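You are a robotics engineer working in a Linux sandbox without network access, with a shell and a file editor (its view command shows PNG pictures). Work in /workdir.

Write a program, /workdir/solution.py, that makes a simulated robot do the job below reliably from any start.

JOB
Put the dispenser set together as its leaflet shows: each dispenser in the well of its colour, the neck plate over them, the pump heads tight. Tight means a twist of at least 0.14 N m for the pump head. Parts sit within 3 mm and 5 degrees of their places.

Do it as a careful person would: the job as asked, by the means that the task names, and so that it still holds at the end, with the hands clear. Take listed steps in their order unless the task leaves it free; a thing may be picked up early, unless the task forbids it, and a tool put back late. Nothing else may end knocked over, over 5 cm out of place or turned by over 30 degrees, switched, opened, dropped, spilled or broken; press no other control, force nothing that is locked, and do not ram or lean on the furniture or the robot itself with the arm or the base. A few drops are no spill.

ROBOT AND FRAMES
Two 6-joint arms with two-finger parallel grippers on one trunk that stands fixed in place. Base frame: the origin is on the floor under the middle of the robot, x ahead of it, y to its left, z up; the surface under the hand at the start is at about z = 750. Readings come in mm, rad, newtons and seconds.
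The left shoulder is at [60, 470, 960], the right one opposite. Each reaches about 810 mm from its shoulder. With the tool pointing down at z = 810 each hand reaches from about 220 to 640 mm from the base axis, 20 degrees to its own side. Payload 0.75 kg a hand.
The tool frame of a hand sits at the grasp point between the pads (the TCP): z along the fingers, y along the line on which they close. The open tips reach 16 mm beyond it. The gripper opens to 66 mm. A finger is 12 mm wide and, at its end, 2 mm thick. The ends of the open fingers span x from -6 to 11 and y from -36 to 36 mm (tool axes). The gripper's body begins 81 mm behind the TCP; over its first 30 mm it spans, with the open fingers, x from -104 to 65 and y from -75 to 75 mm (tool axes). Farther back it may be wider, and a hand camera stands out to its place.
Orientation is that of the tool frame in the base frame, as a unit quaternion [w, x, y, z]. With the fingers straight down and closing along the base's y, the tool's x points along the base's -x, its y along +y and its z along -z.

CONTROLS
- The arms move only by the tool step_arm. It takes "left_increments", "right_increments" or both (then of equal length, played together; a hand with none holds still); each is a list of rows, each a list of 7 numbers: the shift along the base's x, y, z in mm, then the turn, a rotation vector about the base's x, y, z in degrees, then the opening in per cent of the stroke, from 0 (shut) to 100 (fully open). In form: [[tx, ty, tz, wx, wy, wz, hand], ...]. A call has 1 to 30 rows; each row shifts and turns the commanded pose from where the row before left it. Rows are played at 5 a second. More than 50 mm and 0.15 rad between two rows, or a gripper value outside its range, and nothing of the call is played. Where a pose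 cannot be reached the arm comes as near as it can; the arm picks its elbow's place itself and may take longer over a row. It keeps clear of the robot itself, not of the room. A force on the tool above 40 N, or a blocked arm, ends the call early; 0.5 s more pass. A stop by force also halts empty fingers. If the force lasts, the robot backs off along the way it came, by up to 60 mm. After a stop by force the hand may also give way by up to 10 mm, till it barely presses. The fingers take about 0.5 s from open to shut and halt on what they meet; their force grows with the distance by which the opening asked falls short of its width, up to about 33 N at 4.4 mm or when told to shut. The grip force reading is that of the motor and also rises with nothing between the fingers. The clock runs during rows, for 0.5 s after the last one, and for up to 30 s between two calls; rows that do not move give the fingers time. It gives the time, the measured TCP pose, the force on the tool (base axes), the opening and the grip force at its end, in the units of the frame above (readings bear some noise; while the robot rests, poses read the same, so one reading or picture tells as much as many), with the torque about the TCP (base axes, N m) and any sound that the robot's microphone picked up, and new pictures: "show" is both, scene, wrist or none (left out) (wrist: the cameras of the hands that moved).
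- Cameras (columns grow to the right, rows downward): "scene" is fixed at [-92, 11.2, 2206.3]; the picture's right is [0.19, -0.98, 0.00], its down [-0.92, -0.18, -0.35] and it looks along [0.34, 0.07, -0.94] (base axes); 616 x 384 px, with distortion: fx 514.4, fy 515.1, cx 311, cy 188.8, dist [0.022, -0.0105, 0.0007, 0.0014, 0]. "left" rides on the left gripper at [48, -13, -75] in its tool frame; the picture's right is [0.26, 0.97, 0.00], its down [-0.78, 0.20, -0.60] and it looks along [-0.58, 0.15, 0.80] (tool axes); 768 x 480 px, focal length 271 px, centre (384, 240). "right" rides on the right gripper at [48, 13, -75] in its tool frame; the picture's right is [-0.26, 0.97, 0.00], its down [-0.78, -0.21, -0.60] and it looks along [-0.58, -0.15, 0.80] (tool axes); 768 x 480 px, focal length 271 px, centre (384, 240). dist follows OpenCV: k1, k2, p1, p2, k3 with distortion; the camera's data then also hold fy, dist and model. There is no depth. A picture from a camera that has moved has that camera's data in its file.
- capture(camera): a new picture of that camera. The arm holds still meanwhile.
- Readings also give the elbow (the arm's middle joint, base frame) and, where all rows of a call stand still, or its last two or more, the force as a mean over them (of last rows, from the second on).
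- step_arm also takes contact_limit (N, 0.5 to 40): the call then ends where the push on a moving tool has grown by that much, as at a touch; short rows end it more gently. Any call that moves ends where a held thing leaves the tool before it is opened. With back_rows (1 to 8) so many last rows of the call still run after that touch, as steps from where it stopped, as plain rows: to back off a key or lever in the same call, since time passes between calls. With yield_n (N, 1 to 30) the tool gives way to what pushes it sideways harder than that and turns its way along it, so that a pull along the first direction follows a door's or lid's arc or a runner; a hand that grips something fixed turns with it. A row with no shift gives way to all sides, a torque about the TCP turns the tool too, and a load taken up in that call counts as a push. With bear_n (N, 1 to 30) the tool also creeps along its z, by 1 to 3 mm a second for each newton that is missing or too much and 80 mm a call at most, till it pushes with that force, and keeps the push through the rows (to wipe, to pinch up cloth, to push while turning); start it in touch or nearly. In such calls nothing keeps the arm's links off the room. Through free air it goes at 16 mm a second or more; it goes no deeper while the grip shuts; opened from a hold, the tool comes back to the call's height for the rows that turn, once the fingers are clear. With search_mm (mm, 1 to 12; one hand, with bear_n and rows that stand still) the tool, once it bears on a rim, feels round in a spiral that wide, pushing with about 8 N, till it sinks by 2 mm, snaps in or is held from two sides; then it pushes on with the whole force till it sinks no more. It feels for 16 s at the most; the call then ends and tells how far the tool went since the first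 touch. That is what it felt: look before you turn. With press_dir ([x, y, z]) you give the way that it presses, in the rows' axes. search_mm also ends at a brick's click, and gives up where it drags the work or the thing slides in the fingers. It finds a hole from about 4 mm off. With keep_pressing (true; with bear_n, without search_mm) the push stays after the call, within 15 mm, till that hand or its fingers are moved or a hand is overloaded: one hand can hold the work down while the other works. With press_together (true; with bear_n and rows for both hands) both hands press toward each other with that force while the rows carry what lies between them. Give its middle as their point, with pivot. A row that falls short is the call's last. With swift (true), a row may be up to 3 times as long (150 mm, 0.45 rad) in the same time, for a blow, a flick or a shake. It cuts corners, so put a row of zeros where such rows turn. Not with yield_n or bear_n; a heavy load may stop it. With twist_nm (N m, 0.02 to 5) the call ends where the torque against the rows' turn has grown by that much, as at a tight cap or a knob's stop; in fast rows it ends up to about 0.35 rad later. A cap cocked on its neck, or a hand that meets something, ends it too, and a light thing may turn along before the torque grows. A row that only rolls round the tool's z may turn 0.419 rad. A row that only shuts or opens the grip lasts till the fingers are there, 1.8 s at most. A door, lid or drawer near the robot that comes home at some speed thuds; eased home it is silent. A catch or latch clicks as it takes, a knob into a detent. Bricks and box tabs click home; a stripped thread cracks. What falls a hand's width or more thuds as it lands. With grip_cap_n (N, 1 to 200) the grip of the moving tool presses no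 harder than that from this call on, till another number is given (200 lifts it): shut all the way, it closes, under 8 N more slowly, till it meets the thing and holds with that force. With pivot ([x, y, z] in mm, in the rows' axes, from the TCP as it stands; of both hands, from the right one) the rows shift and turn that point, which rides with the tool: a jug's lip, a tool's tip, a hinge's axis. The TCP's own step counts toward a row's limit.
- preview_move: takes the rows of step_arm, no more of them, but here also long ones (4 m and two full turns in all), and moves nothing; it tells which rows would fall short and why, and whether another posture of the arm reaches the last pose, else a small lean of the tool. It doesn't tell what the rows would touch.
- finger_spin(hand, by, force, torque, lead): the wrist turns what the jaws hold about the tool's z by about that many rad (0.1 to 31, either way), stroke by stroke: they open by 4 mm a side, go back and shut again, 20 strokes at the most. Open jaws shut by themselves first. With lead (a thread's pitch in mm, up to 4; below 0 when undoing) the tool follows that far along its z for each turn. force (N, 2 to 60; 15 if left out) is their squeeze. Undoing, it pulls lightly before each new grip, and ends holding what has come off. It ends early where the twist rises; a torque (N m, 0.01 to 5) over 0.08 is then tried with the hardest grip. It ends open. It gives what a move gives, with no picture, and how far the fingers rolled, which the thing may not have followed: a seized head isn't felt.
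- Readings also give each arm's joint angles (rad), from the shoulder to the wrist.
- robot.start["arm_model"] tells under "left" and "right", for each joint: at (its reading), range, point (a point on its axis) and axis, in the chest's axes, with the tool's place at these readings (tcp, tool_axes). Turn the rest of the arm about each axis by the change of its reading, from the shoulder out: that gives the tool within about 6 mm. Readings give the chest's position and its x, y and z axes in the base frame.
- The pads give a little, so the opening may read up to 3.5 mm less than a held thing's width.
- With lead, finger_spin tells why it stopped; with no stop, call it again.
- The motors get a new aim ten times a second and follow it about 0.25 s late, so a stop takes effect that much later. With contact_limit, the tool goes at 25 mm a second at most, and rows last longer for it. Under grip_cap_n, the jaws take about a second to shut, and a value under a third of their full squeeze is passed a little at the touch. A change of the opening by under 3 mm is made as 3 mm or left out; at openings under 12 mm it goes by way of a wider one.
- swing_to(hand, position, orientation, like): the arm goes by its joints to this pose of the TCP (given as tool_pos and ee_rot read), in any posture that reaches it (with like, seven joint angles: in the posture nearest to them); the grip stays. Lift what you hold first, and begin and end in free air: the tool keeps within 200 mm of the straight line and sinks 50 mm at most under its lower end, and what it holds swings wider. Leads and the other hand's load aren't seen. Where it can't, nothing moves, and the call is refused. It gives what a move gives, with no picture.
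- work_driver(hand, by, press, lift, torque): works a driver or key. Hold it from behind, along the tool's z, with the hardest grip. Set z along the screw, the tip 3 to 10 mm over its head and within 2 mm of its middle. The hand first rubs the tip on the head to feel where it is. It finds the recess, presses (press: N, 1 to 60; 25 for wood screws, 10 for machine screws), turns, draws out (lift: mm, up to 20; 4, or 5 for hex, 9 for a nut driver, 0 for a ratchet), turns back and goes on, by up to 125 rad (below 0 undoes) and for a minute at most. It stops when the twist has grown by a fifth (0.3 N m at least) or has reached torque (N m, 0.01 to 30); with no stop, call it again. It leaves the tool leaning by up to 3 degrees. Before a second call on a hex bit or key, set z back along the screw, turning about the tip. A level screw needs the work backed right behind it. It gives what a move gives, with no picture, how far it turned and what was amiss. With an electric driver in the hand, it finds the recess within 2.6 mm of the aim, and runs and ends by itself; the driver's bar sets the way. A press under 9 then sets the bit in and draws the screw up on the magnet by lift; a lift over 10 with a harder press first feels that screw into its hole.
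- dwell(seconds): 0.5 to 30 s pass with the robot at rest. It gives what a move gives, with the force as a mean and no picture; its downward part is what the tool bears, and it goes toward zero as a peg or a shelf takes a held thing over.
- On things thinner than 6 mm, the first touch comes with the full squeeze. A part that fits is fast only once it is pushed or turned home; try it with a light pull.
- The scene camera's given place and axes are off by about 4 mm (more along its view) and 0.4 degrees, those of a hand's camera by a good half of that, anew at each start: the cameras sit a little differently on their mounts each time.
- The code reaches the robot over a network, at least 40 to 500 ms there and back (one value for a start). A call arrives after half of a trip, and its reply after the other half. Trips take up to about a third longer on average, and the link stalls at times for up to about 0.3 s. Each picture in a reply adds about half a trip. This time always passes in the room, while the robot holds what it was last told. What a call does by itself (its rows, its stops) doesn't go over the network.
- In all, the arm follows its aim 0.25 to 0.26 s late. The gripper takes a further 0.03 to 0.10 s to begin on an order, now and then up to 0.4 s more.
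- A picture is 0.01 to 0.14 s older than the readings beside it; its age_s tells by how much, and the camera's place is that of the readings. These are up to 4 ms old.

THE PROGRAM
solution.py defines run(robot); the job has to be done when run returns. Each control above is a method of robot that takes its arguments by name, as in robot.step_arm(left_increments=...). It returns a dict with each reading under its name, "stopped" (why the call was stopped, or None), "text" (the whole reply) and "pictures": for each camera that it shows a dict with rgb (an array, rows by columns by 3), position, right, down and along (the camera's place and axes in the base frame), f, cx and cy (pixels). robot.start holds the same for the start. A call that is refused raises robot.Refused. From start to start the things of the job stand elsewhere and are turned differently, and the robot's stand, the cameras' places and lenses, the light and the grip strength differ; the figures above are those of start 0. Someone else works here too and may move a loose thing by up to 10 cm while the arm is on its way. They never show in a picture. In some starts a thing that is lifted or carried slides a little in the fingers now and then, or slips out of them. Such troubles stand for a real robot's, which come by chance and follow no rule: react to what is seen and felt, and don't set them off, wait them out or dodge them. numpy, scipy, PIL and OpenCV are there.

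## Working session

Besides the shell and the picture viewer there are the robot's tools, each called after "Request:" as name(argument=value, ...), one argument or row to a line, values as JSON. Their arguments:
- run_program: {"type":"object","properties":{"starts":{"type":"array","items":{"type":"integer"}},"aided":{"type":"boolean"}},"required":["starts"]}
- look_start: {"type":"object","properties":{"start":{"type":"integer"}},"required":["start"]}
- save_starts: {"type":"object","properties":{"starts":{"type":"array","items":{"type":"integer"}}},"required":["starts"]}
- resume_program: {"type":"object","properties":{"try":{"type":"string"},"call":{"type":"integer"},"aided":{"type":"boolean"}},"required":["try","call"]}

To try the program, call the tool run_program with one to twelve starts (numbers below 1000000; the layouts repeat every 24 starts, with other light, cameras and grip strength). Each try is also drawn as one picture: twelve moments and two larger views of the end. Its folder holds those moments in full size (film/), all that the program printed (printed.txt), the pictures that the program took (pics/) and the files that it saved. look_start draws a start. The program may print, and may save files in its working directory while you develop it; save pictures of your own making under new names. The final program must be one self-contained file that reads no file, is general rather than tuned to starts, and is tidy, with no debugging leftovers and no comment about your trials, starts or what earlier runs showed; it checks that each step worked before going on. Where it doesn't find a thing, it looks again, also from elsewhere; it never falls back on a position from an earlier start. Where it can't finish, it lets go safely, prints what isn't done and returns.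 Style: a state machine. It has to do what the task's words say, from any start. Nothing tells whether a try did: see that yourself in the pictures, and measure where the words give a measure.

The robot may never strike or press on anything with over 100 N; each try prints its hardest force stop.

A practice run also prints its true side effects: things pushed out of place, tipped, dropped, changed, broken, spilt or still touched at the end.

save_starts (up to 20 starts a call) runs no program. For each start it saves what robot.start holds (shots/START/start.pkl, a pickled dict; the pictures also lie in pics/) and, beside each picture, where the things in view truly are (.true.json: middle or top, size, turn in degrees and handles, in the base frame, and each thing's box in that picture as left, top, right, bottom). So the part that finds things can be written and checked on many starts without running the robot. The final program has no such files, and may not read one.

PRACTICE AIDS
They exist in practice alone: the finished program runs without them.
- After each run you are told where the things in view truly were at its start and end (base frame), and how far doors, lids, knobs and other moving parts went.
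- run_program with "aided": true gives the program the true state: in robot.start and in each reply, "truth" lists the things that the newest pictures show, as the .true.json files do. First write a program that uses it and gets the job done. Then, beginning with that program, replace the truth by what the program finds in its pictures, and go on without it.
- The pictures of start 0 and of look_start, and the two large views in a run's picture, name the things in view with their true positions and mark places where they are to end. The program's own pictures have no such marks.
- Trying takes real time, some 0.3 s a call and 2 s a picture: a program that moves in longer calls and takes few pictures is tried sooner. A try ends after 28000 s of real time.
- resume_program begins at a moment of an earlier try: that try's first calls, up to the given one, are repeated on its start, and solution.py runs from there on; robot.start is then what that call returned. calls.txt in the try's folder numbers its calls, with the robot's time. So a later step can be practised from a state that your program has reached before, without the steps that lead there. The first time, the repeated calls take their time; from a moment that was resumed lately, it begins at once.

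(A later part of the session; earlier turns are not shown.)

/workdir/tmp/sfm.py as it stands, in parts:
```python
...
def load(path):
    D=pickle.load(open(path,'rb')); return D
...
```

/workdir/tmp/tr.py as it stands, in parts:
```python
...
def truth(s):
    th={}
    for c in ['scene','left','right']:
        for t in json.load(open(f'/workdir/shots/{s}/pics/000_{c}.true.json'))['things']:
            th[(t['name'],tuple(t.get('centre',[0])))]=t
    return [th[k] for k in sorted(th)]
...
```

```bash
cd /workdir && ls -la . src dev tmp | head -120
```

```text
.:
total 64
drwxr-xr-x  9 agent agent  4096 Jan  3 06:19 .
drwxr-xr-x 22 root  root   4096 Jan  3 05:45 ..
drwxr-xr-x  2 agent agent  4096 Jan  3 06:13 dev
-rw-r--r--  1 agent agent    72 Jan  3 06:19 mkx.sh
drwxr-xr-x  2 agent agent  4096 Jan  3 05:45 pics
drwxr-xr-x 17 agent agent  4096 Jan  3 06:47 runs
drwxr-xr-x 26 agent agent  4096 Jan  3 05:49 shots
-rw-r--r--  1 agent agent 17559 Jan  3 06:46 solution.py
drwxr-xr-x  2 agent agent  4096 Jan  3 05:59 src
drwxr-xr-x  3 agent agent  4096 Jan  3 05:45 start0
drwxr-xr-x  2 agent agent  4096 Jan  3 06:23 tmp

dev:
total 24
drwxr-xr-x 2 agent agent 4096 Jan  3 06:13 .
drwxr-xr-x 9 agent agent 4096 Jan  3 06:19 ..
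-rw-r--r-- 1 agent agent 1598 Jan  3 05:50 base.py
-rw-r--r-- 1 agent agent 2039 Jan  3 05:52 kin0.py
-rw-r--r-- 1 agent agent 5082 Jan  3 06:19 rig0.py

src:
total 24
drwxr-xr-x 2 agent agent 4096 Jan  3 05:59 .
drwxr-xr-x 9 agent agent 4096 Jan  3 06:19 ..
-rw-r--r-- 1 agent agent 2432 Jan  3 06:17 a_geom.py
-rw-r--r-- 1 agent agent 2380 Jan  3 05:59 b_kin.py
-rw-r--r-- 1 agent agent 6957 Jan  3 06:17 c_cal.py

tmp:
total 8456
drwxr-xr-x 2 agent agent    4096 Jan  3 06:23 .
drwxr-xr-x 9 agent agent    4096 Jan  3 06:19 ..
-rw-r--r-- 1 agent agent     278 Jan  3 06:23 Gr.pkl
-rw-r--r-- 1 agent agent    1923 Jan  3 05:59 caltest.py
-rw-r--r-- 1 agent agent    1393 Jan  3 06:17 ct2.py
-rw-r--r-- 1 agent agent     340 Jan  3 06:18 err18.pkl
-rw-r--r-- 1 agent agent    2432 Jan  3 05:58 fit.py
-rw-r--r-- 1 agent agent     855 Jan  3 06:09 id.py
-rw-r--r-- 1 agent agent  802800 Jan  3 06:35 m.png
-rw-r--r-- 1 agent agent     343 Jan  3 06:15 m2.py
-rw-r--r-- 1 agent agent    3893 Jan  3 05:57 mask_left.png
-rw-r--r-- 1 agent agent    3771 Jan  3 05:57 mask_right.png
-rw-r--r-- 1 agent agent    1548 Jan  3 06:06 meas.py
-rw-r--r-- 1 agent agent     620 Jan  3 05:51 mont.py
-rw-r--r-- 1 agent agent     794 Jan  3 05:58 mount.py
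-rw-r--r-- 1 agent agent    2567 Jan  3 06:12 pick.py
-rw-r--r-- 1 agent agent 1973519 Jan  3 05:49 sc0.png
-rw-r--r-- 1 agent agent 1957085 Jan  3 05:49 sc1.png
-rw-r--r-- 1 agent agent 1947518 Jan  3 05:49 sc2.png
-rw-r--r-- 1 agent agent 1897991 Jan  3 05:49 sc3.png
-rw-r--r-- 1 agent agent    4668 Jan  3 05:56 sfm.py
-rw-r--r-- 1 agent agent     718 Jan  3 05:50 tr.py
```

```bash
cd /workdir && cat src/a_geom.py src/b_kin.py src/c_cal.py
```

```text
import itertools

import cv2
import numpy as np
from scipy import ndimage, sparse
from scipy.sparse.csgraph import connected_components
from scipy.spatial.distance import cdist
from scipy.spatial.transform import Rotation

# ---------------------------------------------------------------- geometry
# Lengths are in mm, angles in rad, and a pose is a 4 x 4 matrix.

X, Y, Z = np.eye(3)
DEG = np.pi / 180
norm = np.linalg.norm


def unit(v):
    return v / np.maximum(norm(v, axis=-1, keepdims=True), 1e-9)


def rot(vector):
    return Rotation.from_rotvec(vector).as_matrix()


def rotvec(matrix):
    return Rotation.from_matrix(matrix).as_rotvec()


def spin(axis, angle):
    """Rotation matrices about coordinate axis 0, 1 or 2."""
    angle = np.asarray(angle, float)
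    i, j = (axis + 1) % 3, (axis + 2) % 3
    m = np.zeros(angle.shape + (3, 3))
    m[..., axis, axis] = 1
    m[..., i, i] = m[..., j, j] = np.cos(angle)
    m[..., j, i] = np.sin(angle)
    m[..., i, j] = -m[..., j, i]
    return m


def pose(place=(0, 0, 0), axes=np.eye(3)):
    place = np.asarray(place, float)
    t = np.zeros(np.broadcast_shapes(place.shape[:-1], axes.shape[:-2]) + (4, 4))
    t[..., :3, :3], t[..., :3, 3], t[..., 3, 3] = axes, place, 1
    return t


def inv(t):
    axes = np.swapaxes(t[..., :3, :3], -1, -2)
    return pose(-(axes @ t[..., :3, 3:])[..., 0], axes)


def apply(t, points):
    points = np.asarray(points, float)
    if points.ndim == 1:
        return t[..., :3, :3] @ points + t[..., :3, 3]
    return points @ np.swapaxes(t[..., :3, :3], -1, -2) + t[..., None, :3, 3]


def shifted(t, shift):
    return pose(t[..., :3, 3] + shift, t[..., :3, :3])


def nudged(t, step):
    """The pose after a shift and a turn about its own origin, in base axes."""
    return pose(t[:3, 3] + step[:3], rot(step[3:]) @ t[:3, :3])


def gap(a, b):
    """The step that nudges pose a to pose b."""
    return np.r_[b[:3, 3] - a[:3, 3], rotvec(b[:3, :3] @ a[:3, :3].T)]


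def frame(z, y):
    """Axes with the given z, and y as near to the given one as can be."""
    z = unit(np.asarray(z, float))
    x = unit(np.cross(y, z))
    return np.stack(np.broadcast_arrays(x, np.cross(z, x), z), -1)


def angle(a, b):
    return np.arccos(np.clip(np.sum(unit(a) * unit(b), -1), -1, 1))


def wrap(a, period=2 * np.pi):
    return (a + period / 2) % period - period / 2


def heading(v):
    return np.arctan2(v[..., 1], v[..., 0])


# -------------------------------------------------------------- kinematics
# Joints: base turn, shoulder, elbow, forearm roll, wrist bend, tool roll.

SIDES = ("left", "right")
SIGN = {"left": 1, "right": -1}
SHOULDER = {side: np.array([60.0, 470.0 * SIGN[side], 960.0]) for side in SIDES}
UPPER_ARM, FOREARM, HAND = np.array([59.55, 0.0, 300.0]), 300.0, 199.7
LOWEST = np.array([-3.05, -1.81, 0.42, -3.05, 0.25, -3.05])
HIGHEST = np.array([3.05, 1.22, 3.10, 3.05, 2.19, 3.05])
FULL_OPENING = 66.0
DOWN = np.diag([-1.0, 1.0, -1.0])


def chain(side, q):
    """The tool's pose, and a point on each joint's axis and its direction."""
    q = np.moveaxis(np.asarray(q, float), -1, 0)
    base = spin(2, q[0])
    upper = base @ spin(1, q[1])
    fore = upper @ spin(1, q[2])
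    rolled = fore @ spin(2, q[3])
    tool = rolled @ spin(1, q[4]) @ spin(2, q[5])
    elbow = SHOULDER[side] + upper @ UPPER_ARM
    wrist = elbow + FOREARM * fore[..., 2]
    shoulder = np.broadcast_to(SHOULDER[side], elbow.shape)
    points = np.stack([shoulder, shoulder, elbow, wrist, wrist, wrist], -2)
    axes = np.stack([base[..., 2], base[..., 1], base[..., 1],
                     fore[..., 2], rolled[..., 1], tool[..., 2]], -2)
    return pose(wrist + HAND * tool[..., 2], tool), points, axes


def forward(side, q):
    return chain(side, q)[0]


def inverse(side, t):
    """Joint angles for tool poses, with the elbow up and the wrist bent down."""
    wrist = t[..., :3, 3] - HAND * t[..., :3, 2] - SHOULDER[side]
    upper, offset = norm(UPPER_ARM), np.arctan2(UPPER_ARM[0], UPPER_ARM[2])
    cosine = (np.sum(wrist ** 2, -1) - upper ** 2 - FOREARM ** 2) / (2 * upper * FOREARM)
    bend = np.arccos(np.clip(cosine, -1, 1))
    q1 = heading(wrist)
    q2 = (np.arctan2(norm(wrist[..., :2], axis=-1), wrist[..., 2]) - offset
          - np.arctan2(FOREARM * np.sin(bend), upper + FOREARM * np.cos(bend)))
    q3 = bend + offset
    m = np.swapaxes(spin(2, q1) @ spin(1, q2 + q3), -1, -2) @ t[..., :3, :3]
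    return np.stack([q1, q2, q3, np.arctan2(m[..., 1, 2], m[..., 0, 2]),
                     np.arccos(np.clip(m[..., 2, 2], -1, 1)),
                     np.arctan2(m[..., 2, 1], -m[..., 2, 0])], -1)


def slack(side, t):
    """How far the joints stay from their limits; negative out of reach."""
    q = inverse(side, t)
    return np.minimum(q - LOWEST, HIGHEST - q).min(-1)


# ------------------------------------------------------------- calibration


class Calibration:
    """Finds each arm's joint zero errors and its camera's seat on the hand.

    Features that several hand pictures share are adjusted together with these
    twelve numbers per arm, so that all pictures agree on one room.
    """

    PRIOR = np.tile(np.r_[[0.015] * 3, [0.05] * 3, 2.5, 2.5, 4.0, [0.004] * 3], 2)

    def __init__(self):
        self.errors = np.zeros(24)
        self.views, self.features, self.links = [], [], []
        self.doubt = np.inf

    def of(self, side):
        return self.errors.reshape(2, 12)[SIDES.index(side)]

    def true_tool(self, side, read):
        return forward(side, inverse(side, read) + self.of(side)[:6])

    def true_camera(self, side, read, mount):
        seat = self.of(side)[6:]
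        return self.true_tool(side, read) @ nudged(mount, seat)

    def add(self, view, table_z):
        """Links the view's features, taken as seen from above, to the earlier views'."""
        corner, grain = np.array([60.0, -650.0]), 1.25
        ground = np.stack(np.meshgrid(corner[0] + grain * np.arange(720),
                                      corner[1] + grain * np.arange(1120), [table_z]), -1)[:, :, 0]
        colours, seen = view.sample(ground)
        grey = cv2.cvtColor(colours, cv2.COLOR_RGB2GRAY)
        grey = np.clip(110 * (grey / np.median(grey[seen])) ** 0.7, 0, 255).astype(np.uint8)
        sift = cv2.SIFT_create(1500, contrastThreshold=0.008, edgeThreshold=12)
        keys = sift.detect(grey, cv2.erode(seen.astype(np.uint8), np.ones((13, 13))))
        keys = {k.pt: cv2.KeyPoint(*k.pt, k.size, 0, k.response, k.octave) for k in keys}
        if len(keys) < 30:
            return
        keys, codes = sift.compute(grey, list(keys.values()))
        places = corner + grain * (np.array([k.pt for k in keys]) - 0.25)
        spots = (view.project(np.c_[places, np.full(len(keys), table_z)]) - view.centre) / view.f
        codes = np.sqrt(codes / codes.sum(1, keepdims=True))
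        start = sum(len(f[0]) for f in self.features)
        for old_spots, old_places, old_codes, old_start in self.features:
            mine, theirs = self.match(codes @ old_codes.T * (cdist(places, old_places) < 90))
            if len(mine) >= 12:
                _, agree = cv2.findEssentialMat(spots[mine], old_spots[theirs], np.eye(3),
                                                cv2.RANSAC, 0.999, 1 / view.f)
                if agree is not None and agree.sum() >= 10:
                    self.links.append(np.c_[start + mine, old_start + theirs][agree.ravel() > 0])
        self.views.append(view)
        self.features.append((spots, places, codes, start))

    @staticmethod
    def match(likeness):
        rows, best = np.arange(len(likeness)), likeness.argmax(1)
        mutual = likeness.argmax(0)[best] == rows
        first = likeness[rows, best]
        likeness[rows, best] = 0
        rows = rows[mutual & (first > 0.9) & (1 - first < 0.55 * (1 - likeness.max(1)))]
        return rows, best[rows]

    def motion(self, view):
        """How the view's camera shifts and turns with each of the errors."""
        tool, points, axes = chain(view.side, inverse(view.side, view.tool))
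        table = np.zeros((6, 2, 12))
        mine = table[:, SIDES.index(view.side)]
        mine[:3, :6], mine[3:, :6] = np.cross(axes, view.camera[:3, 3] - points).T, axes.T
        mine[:3, 6:9] = mine[3:, 9:] = tool[:3, :3]
        return table.reshape(6, 24)

    def solve(self, table_z):
        """Adjusts the errors; doubt then tells in mm how well the cameras are placed."""
        links = np.concatenate(self.links + [np.zeros((0, 2), int)])
        if len(links) < 100:
            return
        spots = np.concatenate([f[0] for f in self.features])
        seen_in = np.repeat(np.arange(len(self.views)), [len(f[0]) for f in self.features])
        graph = sparse.coo_matrix((np.ones(len(links)), links.T), (len(spots),) * 2)
        track = connected_components(graph, directed=False)[1]
        shared = np.bincount(track)[track] >= 2
        spots, seen_in = spots[shared], seen_in[shared]
        track = np.unique(track[shared], return_inverse=True)[1]
        gather = sparse.csr_matrix((np.ones(len(track)), (track, np.arange(len(track)))))

        def per_track(values):
            return (gather @ values.reshape(len(track), -1)).reshape(-1, *values.shape[1:])

        cameras = np.array([v.camera for v in self.views])[seen_in]
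        rays = unit((cameras[:, :3, :3] @ np.c_[spots, np.ones(len(spots))][..., None])[..., 0])
        depth = np.clip((table_z - cameras[:, 2, 3]) / np.minimum(rays[:, 2], -0.05), 100, 800)
        points = per_track(cameras[:, :3, 3] + rays * depth[:, None]) / np.bincount(track)[:, None]
        focal = self.views[0].f
        for count, scale in enumerate(np.repeat([30, 30, 10, 3, 1, 0.5], 4)):
            cameras = np.array([v.camera for v in self.views])[seen_in]
            arms = points[track] - cameras[:, :3, 3]
            local = (arms[:, None] @ cameras[:, :3, :3])[:, 0]
            depth = np.maximum(local[:, 2:], 20)
            miss = (local[:, :2] / depth - spots) * focal
            weight = 1 / np.sqrt(1 + np.sum(miss ** 2, 1) / scale ** 2) / max(scale / 2, 0.4)
            if scale < 2:
                weight[norm(miss, axis=1) > 5 * scale] = 0
            lens = np.concatenate([np.tile(np.eye(2), (len(depth), 1, 1)),
                                   -(local[:, :2] / depth)[..., None]], 2)
            by_point = (lens @ cameras[:, :3, :3].transpose(0, 2, 1)
                        * (focal * weight[:, None] / depth)[..., None])
            by_error = (np.concatenate([-by_point, np.cross(by_point, arms[:, None])], 2)
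                        @ np.array([self.motion(v) for v in self.views])[seen_in])
            miss = (miss * weight[:, None])[..., None]
            by_point_t = by_point.transpose(0, 2, 1)
            loose = np.linalg.inv(per_track(by_point_t @ by_point) + 1e-5 * np.eye(3))
            mixed, pull = per_track(by_point_t @ by_error), per_track(by_point_t @ miss)
            flat, reduced = by_error.reshape(-1, 24), (loose @ mixed).reshape(-1, 24)
            stiffness = (flat.T @ flat - reduced.T @ mixed.reshape(-1, 24)
                         + np.diag(self.PRIOR ** -2))
            force = flat.T @ miss.ravel() - reduced.T @ pull.ravel() + self.errors / self.PRIOR ** 2
            step = -np.linalg.solve(stiffness, force) * (count >= 3)
            points -= (loose @ (pull + mixed @ step[:, None]))[..., 0]
            self.errors += step
            for view in self.views:
                view.locate(self)
        spread = np.linalg.inv(stiffness)
        self.doubt = max(np.sqrt(np.trace(m[:3] @ spread @ m[:3].T))
                         for m in map(self.motion, self.views))
        self.spread, self.points, self.ninl = spread, points, (weight > 1).sum()  # DEV
```

```bash
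cd /workdir && cat dev/rig0.py mkx.sh tmp/tr.py tmp/mont.py tmp/m2.py
```

```text
import pickle, time
np.set_printoptions(precision=2,suppress=True,linewidth=200)
LOG=None
def log(*a):
    global LOG
    LOG=LOG or open('log.txt','w'); print(*a,file=LOG,flush=True)
class View:
    def __init__(s,side,p,read,opening,cal):
        s.side=side; s.rgb=p['rgb']; s.f=p['f']; s.centre=np.array([383.5,239.5]); s.read=read; s.opening=opening
        m=np.ones((480,768),'u1')
        for P in ([[0,205],[120,190],[296,158],[298,190],[135,480],[0,480]],[[462,225],[478,203],[620,295],[768,345],[768,480],[510,480]]):
            P=np.array(P)
            if side=='right': P[:,0]=768-P[:,0]
            cv2.fillPoly(m,[P],0)
        s.clear=cv2.erode(m,np.ones((41,41)))>0
        s.mount=inv(s.read)@pose(p['position'],Rotation.from_matrix(np.c_[p['right'],p['down'],p['along']]).as_matrix()); s.locate(cal)
    def locate(s,cal):
        s.tool=cal.true_tool(s.side,s.read); s.camera=cal.true_camera(s.side,s.read,s.mount)
    def project(v,P):
        L=apply(inv(v.camera),P); return L[...,:2]/L[...,2:]*v.f+v.centre
    def sample(v,P):
        L=apply(inv(v.camera),P); uv=(L[...,:2]/np.maximum(L[...,2:],1)*v.f+v.centre).astype('f4')
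        return cv2.remap(v.rgb.astype('f4'),uv,None,cv2.INTER_LINEAR,borderMode=cv2.BORDER_REPLICATE),cv2.remap(v.clear.astype('u1'),uv,None,cv2.INTER_NEAREST)>0
class Arm:
    def __init__(s,robot,side,cal):
        s.robot,s.side,s.cal=robot,side,cal; s.take(robot.start); s.aim=s.read; s.g=s.opening if s.reply[side+'_gripper_force']<3 else 0
    def take(s,r):
        s.reply=r; k=s.side; s.read=pose(r[k+'_tool_pos'],Rotation.from_quat(r[k+'_ee_rot'],scalar_first=True).as_matrix()); s.opening=r[k+'_opening']; s.force=np.array(r[k+'_contact_force']); s.torque=np.array(r[k+'_ft_torque'])
    @property
    def tool(s): return s.cal.true_tool(s.side,s.read)
    def toread(s,T): return forward(s.side,inverse(s.side,T)-s.cal.of(s.side)[:6])
    def play(s,aims,**kw):
        for i in range(0,len(aims),30):
            part=aims[i:i+30]; rows=[[*map(float,gap(a,b)*[1,1,1,1/DEG,1/DEG,1/DEG]),float(min(100,s.g/.66))] for a,b in zip([s.aim,*part],part)]
            s.take(s.robot.step_arm(**{s.side+'_increments':rows},**kw)); s.aim=part[-1]
            if s.reply['stopped']: s.aim=s.read; log('  stopped:',s.reply['stopped']); return False
        return True
    def swing(s,T,rate=1.):
        q0,q1=inverse(s.side,s.aim),inverse(s.side,s.toread(T))
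        if slack(s.side,T)<0: log('UNREACHABLE',q1)
        for n in itertools.count(2):
            P=forward(s.side,q0+np.outer((1-np.cos(np.linspace(0,np.pi,n+1)))/2,q1-q0)); g=np.array([gap(a,b) for a,b in zip(P,P[1:])])
            if norm(g[:,:3],axis=1).max()<45*rate and norm(g[:,3:],axis=1).max()<.14*rate: return s.play(P[1:])
    def line(s,T,step=10,**kw): return s.by(gap(s.read,s.toread(T)),step,**kw)
    def by(s,g,step=10,**kw):
        g=np.r_[g,0,0,0][:6]; n=int(max(1,np.ceil(norm(g[:3])/step),np.ceil(norm(g[3:])/.1)))
        return s.play([nudged(s.aim,g*(i+1)/n) for i in range(n)],**kw)
    def settle(s,T,tol=1.,tz=1.5):
        for i in range(10):
            g=gap(s.read,s.toread(T))
            if norm(g[:2])<tol and abs(g[2])<tz and norm(g[3:])<.7*DEG*tol: break
            s.by(g*[.7,.7,.7,.6,.6,.6])
        log('  settled',i,g[:3],g[3:]/DEG)
    def grip(s,g,n=3,**kw): s.g=g; s.play([s.aim]*n,**kw)
    def look(s,name=None):
        r=s.robot.capture(camera=s.side); v=View(s.side,r['pictures'][s.side],s.read,s.opening,s.cal); v.truth=r.get('truth')
        if name: pickle.dump(v.__dict__,open(name+'.pkl','wb'))
        return v
    def rep(s,tag): log(tag,s.side[0],s.reply['time_s'],s.tool[:3,3],'lead',gap(s.read,s.aim)*[1,1,1,57,57,57],'F',s.force,'T',s.torque,'o',s.opening,s.reply[s.side+'_gripper_force'],s.reply.get('sound',''))
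SURVEY=[(320,300,970,15,-10,-20),(240,30,1000,30,25,-25),(510,100,970,90,-25,-15),(390,20,970,0,-25,-20),(330,180,980,-15,-20,20),(510,100,970,-210,-25,-10),(510,260,1050,-165,-20,-15),(240,350,990,-120,-20,20),(350,370,1020,-60,15,-20),(500,320,1050,0,-20,-25)]
def mk(c,s):
    x,y,z,a,b,r=c; g=SIGN[s]; return pose([x,g*y,z],spin(2,g*a*DEG)@spin(1,-b*DEG)@spin(0,g*r*DEG)@DOWN)
PARK=(280,440,1060,0,0,0)
def tr(v,*names):
    for t in v.truth:
        if any(n in t['name'] for n in names): log('   T',t['name'],t['centre'],t['yaw'],t['tilt'],{k:t[k] for k in t if k not in ('name','centre','size','yaw','tilt','foot_top_z')} or '')
def T_(a,name,near=None):
    c=[t for t in a.reply['truth'] if name in t['name']]
    return min(c,key=lambda t:0 if near is None else norm(np.array(t['centre'])-near))
def tl(a,*names,near=None):
    for n in names:
        try: t=T_(a,n,near)
        except ValueError: continue
        log('   T',t['name'],t['centre'],t['yaw'],t['tilt'],{k:t[k] for k in t if k not in ('name','centre','size','yaw','tilt','foot_top_z')} or '')
def setup(robot,n):
    cal=Calibration(); cal.errors=pickle.load(open(f'/workdir/tmp/err{n}.pkl','rb')); return [Arm(robot,s,cal) for s in SIDES]
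def G(p,yaw,tilt=0): return pose(p,spin(2,yaw*DEG)@spin(1,-tilt*DEG)@DOWN)
cat src/a_geom.py src/b_kin.py src/c_cal.py dev/rig0.py - > solution.py
import json,pickle
def truth(s):
    th={}
    for c in ['scene','left','right']:
        for t in json.load(open(f'/workdir/shots/{s}/pics/000_{c}.true.json'))['things']:
            th[(t['name'],tuple(t.get('centre',[0])))]=t
    return [th[k] for k in sorted(th)]
short={'body lotion dispenser':'pur','shampoo dispenser':'tea','shower gel dispenser':'ora','dispenser caddy':'CAD','neck plate':'PL','pump head':'p','work board':'B'}
if __name__=='__main__':
  import sys
  for s in map(int,sys.argv[1:]):
    print(s,' | '.join(f"{short[t['name']]} {int(t['centre'][0])},{int(t['centre'][1])},{int(t['centre'][2])} y{int(t['yaw'])}"+(f" t{t['tilt']}" if t['tilt'] else '') for t in truth(s) if t['name'] in short))
import sys,cv2,numpy as np
def mont(ims,out,cols=2,scale=1.0):
    ims=[cv2.imread(i) if isinstance(i,str) else i for i in ims]
    h=max(i.shape[0] for i in ims); w=max(i.shape[1] for i in ims)
    rows=(len(ims)+cols-1)//cols
    M=np.zeros((h*rows,w*cols,3),np.uint8)
    for k,i in enumerate(ims): M[h*(k//cols):h*(k//cols)+i.shape[0],w*(k%cols):w*(k%cols)+i.shape[1]]=i
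    if scale!=1: M=cv2.resize(M,None,fx=scale,fy=scale,interpolation=cv2.INTER_AREA if scale<1 else cv2.INTER_CUBIC)
    cv2.imwrite(out,M)
if __name__=='__main__':
    mont(sys.argv[3:],'/workdir/tmp/m.png',int(sys.argv[1]),float(sys.argv[2]))
for m in 'src/a_geom src/b_kin src/c_cal dev/rig0'.split(): exec(open(f'/workdir/{m}.py').read())
import sys; sys.path.insert(0,'/workdir/tmp')
from mont import mont
s=open('/workdir/tmp/meas.py').read(); exec(s[s.index('def proj'):s.index('if __name__==')])
def lv(p):
    v=View.__new__(View); v.__dict__=pickle.load(open(p,'rb')); return v
```

```bash
cd /workdir && python3 tmp/tr.py $(seq 0 23); cat tmp/meas.py; python3 -c "
import sys; sys.path.insert(0,'tmp')
from tr import *
for t in truth(0): print(t)
import pickle
d=pickle.load(open('shots/0/start.pkl','rb')); print(d.keys()); print(d['text'][:1500])"
```

```text
0 pur 514,177,814 y-18 | CAD 483,-56,779 y-90 | PL 396,3,762 y-74 | p 363,-84,770 y159 t86 | p 398,-330,760 y-110 t82 | p 524,-306,769 y160 t90 | tea 536,84,814 y-171 | ora 398,153,814 y25 | B 438,-56,785 y-90
1 pur 357,340,814 y35 | CAD 499,27,779 y-105 | PL 327,77,761 y-81 t12 | p 378,-172,764 y-109 t93 | p 501,-137,774 y65 t97 | p 529,154,774 y154 t99 | tea 458,405,806 y174 | ora 449,200,814 y-176 | B 452,100,785 y-90
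2 pur 280,357,772 y-20 t90 | CAD 395,105,779 y-103 | PL 264,85,762 y75 | p 276,-127,771 y-92 t90 | p 347,-71,770 y-36 t90 | p 427,-52,770 y-3 t90 | tea 404,243,814 y35 | ora 269,244,814 y-91 | B 347,47,785 y-91
3 pur 505,310,814 y-105 | CAD 534,69,779 y-91 | PL 454,47,762 y94 | p 368,-6,770 y60 t90 | p 513,-103,775 y-146 t99 | p 566,-71,774 y64 t99 | tea 587,257,814 y-17 | ora 444,183,814 y-155 | B 489,70,785 y-91
4 pur 365,290,814 y45 | CAD 374,52,779 y-90 | PL 237,0,762 y98 | p 270,-61,781 y-121 t97 | p 319,-182,775 y30 t99 | p 338,-76,770 y91 t90 | tea 302,363,772 y-116 t90 | ora 399,210,814 y0 | B 329,53,785 y-90
5 pur 413,207,814 y162 | CAD 387,-34,779 y-103 | PL 242,18,762 y-90 | p 283,14,769 y-5 t85 | p 285,-96,770 y-3 t90 | p 436,-260,767 y40 t99 | tea 307,115,814 y89 | ora 435,108,814 y-132 | B 352,0,785 y-90
6 pur 500,277,814 y84 | CAD 447,50,779 y-90 | PL 350,39,762 y-90 | p 273,-129,770 y141 t90 | p 365,88,770 y89 t90 | p 439,-91,770 y65 t90 | tea 587,147,772 y-43 t90 | ora 329,205,814 y71 | B 402,50,785 y-90
7 pur 428,176,814 y-82 | CAD 522,115,779 y-74 | PL 419,48,762 y89 | p 330,-155,767 y-90 t99 | p 457,-225,761 y-113 t86 | p 473,-53,770 y177 t90 | tea 333,142,814 y-136 | ora 391,368,772 y-54 t90 | B 452,50,785 y-90
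8 pur 359,151,814 y148 | CAD 430,-44,779 y-91 | PL 306,1,762 y100 | p 330,-266,814 y169 t1 | p 369,-66,770 y-3 t90 | p 381,-201,774 y61 t99 | tea 437,89,814 y93 | ora 567,59,772 y-44 t90 | B 385,-43,785 y-91
9 pur 358,237,814 y-27 | CAD 418,69,779 y79 | PL 332,-65,762 y0 | p 321,-88,784 y-110 t114 | p 349,-229,762 y-115 t90 | p 401,-123,771 y-109 t91 | tea 507,285,814 y-7 | ora 361,360,772 y74 t90 | B 402,50,785 y-90
10 pur 405,317,814 y82 | CAD 407,159,779 y33 | PL 407,-43,762 y-14 | p 274,-51,769 y-142 t99 | p 320,12,770 y-161 t90 | p 432,-172,765 y-97 t95 | tea 588,289,772 y-88 t90 | ora 296,349,814 y78 | B 402,100,785 y-90
11 pur 341,215,814 y28 | CAD 397,0,779 y-90 | PL 249,-7,762 y89 | p 286,-272,763 y-109 t92 | p 290,60,770 y86 t90 | p 341,-144,770 y118 t90 | tea 537,54,772 y-6 t90 | ora 456,214,814 y43 | B 352,0,785 y-90
12 pur 510,134,814 y20 | CAD 447,0,779 y-90 | PL 339,-51,762 y-65 | p 282,-234,776 y172 t114 | p 372,-75,777 y50 t93 | p 423,-168,775 y-159 t99 | tea 377,190,814 y-119 | ora 286,132,814 y36 | B 402,0,785 y-90
13 pur 422,85,814 y-30 | CAD 397,-50,779 y-90 | PL 284,-127,762 y-85 | p 302,-224,778 y-101 t93 | p 327,-98,775 y-31 t99 | p 352,-155,770 y-14 t90 | tea 242,25,814 y1 | ora 316,158,814 y-149 | B 352,-50,785 y-90
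14 pur 354,191,814 y0 | CAD 397,-50,779 y-90 | PL 298,-189,762 y-2 | p 230,-115,770 y125 t90 | p 246,-231,784 y-150 t128 | p 370,-328,762 y-113 t90 | tea 342,117,814 y18 | ora 257,120,814 y-50 | B 352,-50,785 y-90
15 pur 477,303,812 y-45 t16 | CAD 424,36,779 y86 | PL 272,23,762 y99 | p 284,97,779 y-2 t103 | p 294,21,777 y16 t91 | p 299,-87,770 y-106 t88 | tea 242,178,814 y151 | ora 293,271,814 y-12 | B 335,82,785 y-91
16 pur 597,282,814 y162 | CAD 534,82,779 y-89 | PL 415,-6,762 y-47 | p 425,91,770 y-52 t90 | p 495,-191,762 y-104 t90 | p 496,-51,784 y-64 t115 | tea 505,208,814 y177 | ora 420,203,814 y-60 | B 489,81,785 y-89
17 pur 595,264,814 y132 | CAD 455,57,779 y-100 | PL 463,-90,762 y10 | p 358,108,765 y155 t95 | p 364,-167,766 y178 t100 | p 604,-83,770 y-4 t90 | tea 559,141,814 y-20 | ora 401,218,814 y-139 | B 502,50,785 y-90
18 pur 393,225,814 y-123 | CAD 397,0,779 y-90 | PL 280,-30,762 y-93 | p 235,-110,765 y-113 t96 | p 236,-169,770 y138 t90 | p 319,39,774 y169 t99 | tea 314,128,814 y97 | ora 254,230,814 y-154 | B 352,0,785 y-90
19 pur 413,294,814 y88 | CAD 423,72,779 y-96 | PL 310,74,762 y-113 | p 288,-182,770 y-150 t93 | p 358,-23,775 y-73 t101 | p 476,-108,773 y74 t95 | tea 505,199,814 y-48 | ora 339,214,814 y76 | B 402,50,785 y-90
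20 pur 487,134,814 y122 | CAD 491,-12,779 y-89 | PL 323,-51,761 y98 t13 | p 408,11,770 y-174 t90 | p 427,-242,813 y-124 t6 | p 445,-136,773 y-32 t95 | tea 622,144,772 y84 t90 | ora 379,103,814 y-61 | B 446,-12,785 y-89
21 pur 549,140,814 y-145 | CAD 486,-7,779 y119 | PL 345,-81,762 y-109 | p 337,-327,772 y-120 t99 | p 420,-176,770 y-65 t90 | p 525,-191,770 y63 t90 | tea 445,269,772 y144 t90 | ora 374,90,814 y18 | B 452,-50,785 y-90
22 pur 309,259,814 y151 | CAD 397,100,779 y-90 | PL 248,99,762 y-108 | p 252,90,782 y-35 t98 | p 424,-173,761 y-104 t83 | p 444,-52,770 y-105 t90 | tea 345,345,814 y147 | ora 537,249,772 y111 t90 | B 352,100,785 y-90
23 pur 386,259,772 y105 t90 | CAD 493,-33,779 y-54 | PL 382,-50,762 y-90 | p 332,-177,770 y70 t90 | p 468,-196,770 y89 t90 | p 541,-347,766 y117 t99 | tea 467,194,814 y157 | ora 382,100,814 y-177 | B 452,-50,785 y-90
exec(open('/workdir/tmp/caltest.py').read().split("if __name__")[0])
import sys; sys.path.insert(0,'/workdir/tmp')
from mont import mont
cal=Calibration(); cal.errors=pickle.load(open('/workdir/runs/005_start0/err.pkl','rb'))
def v4(n):
    d=pickle.load(open(f'/workdir/runs/004_start0/{n}.pkl','rb')); return View(dict(pic=d['pictures']['left'],side='left',read=d['prev']),cal)
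def proj(v,P):
    L=apply(inv(v.camera),P); return L[...,:2]/L[...,2:]*v.f+v.centre
def rect(v,o,ex,ey,w,h,k,grid=10):
    a,b=np.meshgrid(np.arange(-w/2,w/2,1/k),np.arange(-h/2,h/2,1/k))
    uv=proj(v,np.array(o)+a[...,None]*ex+b[...,None]*ey).astype('f4')
    im=cv2.remap(v.rgb,uv[...,0],uv[...,1],cv2.INTER_CUBIC)[...,::-1]; im=(255*(im/255.)**.6).astype('u1').copy(); g=im.copy()
    for t in np.arange(-1000,1000,grid):
        x=int((t+w/2)*k); y=int((t+h/2)*k)
        cv2.line(g,(x,0),(x,9999),(0,255,255)); cv2.line(g,(0,y),(9999,y),(0,255,255))
    im=cv2.addWeighted(im,.75,g,.25,0)
    for t in np.arange(-1000,1000,grid):
        cv2.putText(im,str(t),(int((t+w/2)*k),10),0,.35,(0,255,255)); cv2.putText(im,str(t),(0,int((t+h/2)*k)),0,.35,(0,255,255))
    return im
if __name__=='__main__':
    d=rot(Z*-74*DEG)@X; pd=rot(Z*69*DEG)@rot(Y*-4*DEG)@X
    pd=rot(Z*54*DEG)@rot(Y*-4*DEG)@X
    mont([rect(v4('g'),[483,2,800],Y,X,110,70,7),rect(v4('e'),[398,153,870],rot(Z*25*DEG)@Y,rot(Z*25*DEG)@X,110,70,7),
      rect(v4('h'),[396,3,766]-d*40,-d,np.cross(Z,d),110,70,7),rect(v4('h'),[363,-84,773],pd,unit(np.cross(pd,Z)),110,70,7)],'/workdir/tmp/m.png',2)
{'name': 'body lotion dispenser', 'centre': [514.0, 177.0, 814.0], 'size': [44.0, 44.0, 112.0], 'yaw': -18.0, 'tilt': 0, 'foot_top_z': [758.0, 870.0]}
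{'name': 'dispenser caddy', 'centre': [483.0, -56.0, 779.0], 'size': [174.0, 58.0, 42.0], 'yaw': -90.0, 'tilt': 0, 'foot_top_z': [758.0, 800.0], 'box': [383, 179, 493, 243]}
{'name': 'neck plate', 'centre': [396.0, 3.0, 762.0], 'size': [174.0, 42.0, 8.0], 'yaw': -74.0, 'tilt': 0, 'foot_top_z': [758.0, 766.0], 'box': [416, 80, 559, 179]}
{'name': 'pump head', 'centre': [363.0, -84.0, 770.0], 'size': [30.0, 39.0, 92.0], 'yaw': 159.0, 'tilt': 86, 'foot_top_z': [743.0, 796.0], 'box': [377, 117, 452, 146]}
{'name': 'pump head', 'centre': [398.0, -330.0, 760.0], 'size': [30.0, 39.0, 92.0], 'yaw': -110.0, 'tilt': 82, 'foot_top_z': [729.0, 791.0], 'box': [236, 152, 260, 215]}
{'name': 'pump head', 'centre': [524.0, -306.0, 769.0], 'size': [30.0, 39.0, 92.0], 'yaw': 160.0, 'tilt': 90, 'foot_top_z': [744.0, 793.0]}
{'name': 'shampoo dispenser', 'centre': [536.0, 84.0, 814.0], 'size': [44.0, 44.0, 112.0], 'yaw': -171.0, 'tilt': 0, 'foot_top_z': [758.0, 870.0]}
{'name': 'shower gel dispenser', 'centre': [398.0, 153.0, 814.0], 'size': [44.0, 44.0, 112.0], 'yaw': 25.0, 'tilt': 0, 'foot_top_z': [758.0, 870.0], 'box': [585, 80, 705, 152]}
{'name': 'work board', 'centre': [438.0, -56.0, 785.0], 'size': [500.0, 240.0, 70.0], 'yaw': -90.0, 'tilt': 0, 'foot_top_z': [750.0, 820.0], 'box': [237, 18, 664, 276]}
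dict_keys(['stopped', 'text', 'time_s', 'left_tool_pos', 'left_ee_rot', 'left_contact_force', 'left_ft_torque', 'left_opening', 'left_gripper_force', 'left_joint angles', 'left_elbow', 'right_tool_pos', 'right_ee_rot', 'right_contact_force', 'right_ft_torque', 'right_opening', 'right_gripper_force', 'right_joint angles', 'right_elbow', 'chest position', 'chest axes', 'pictures', 'arm_model'])
time_s: 0.0
left_tool_pos: [337.1, 103.7, 1031.5]
left_ee_rot: [-0.004, 0.003, 1.0, 0.006]
left_contact_force: [0.5, -0.4, -0.3]
left_ft_torque: [0.01, 0.03, 0.02]
left_opening: 65.9
left_gripper_force: 0.1
left_joint angles: [0.923, 0.365, 0.0, 1.164, 0.0, 1.628, 0.918]
left_elbow: [157.9, 339.9, 1219.1]
right_tool_pos: [332.3, -117.6, 1047.1]
right_ee_rot: [-0.004, -0.002, 1.0, -0.007]
right_contact_force: [-0.1, 0.1, 0.6]
right_ft_torque: [0.03, -0.02, 0.02]
right_opening: 65.9
right_gripper_force: 0.1
right_joint angles: [0.915, 0.314, 0.0, 1.19, 0.0, 1.653, 0.909]
right_elbow: [151.0, -351.8, 1227.0]
chest position: [0.2, -0.0, 960.0]
chest axes: [[1.0, -0.0002, 0.0], [0.0002, 1.0, 0.0], [0.0, 0.0, 1.0]]
```

```bash
cd /workdir && python3 tmp/mont.py 2 1 start0/pics/000_scene.png start0/pics/000_left.png start0/pics/000_right.png shots/18/pics/000_scene.png
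```

```text
(no output)
```

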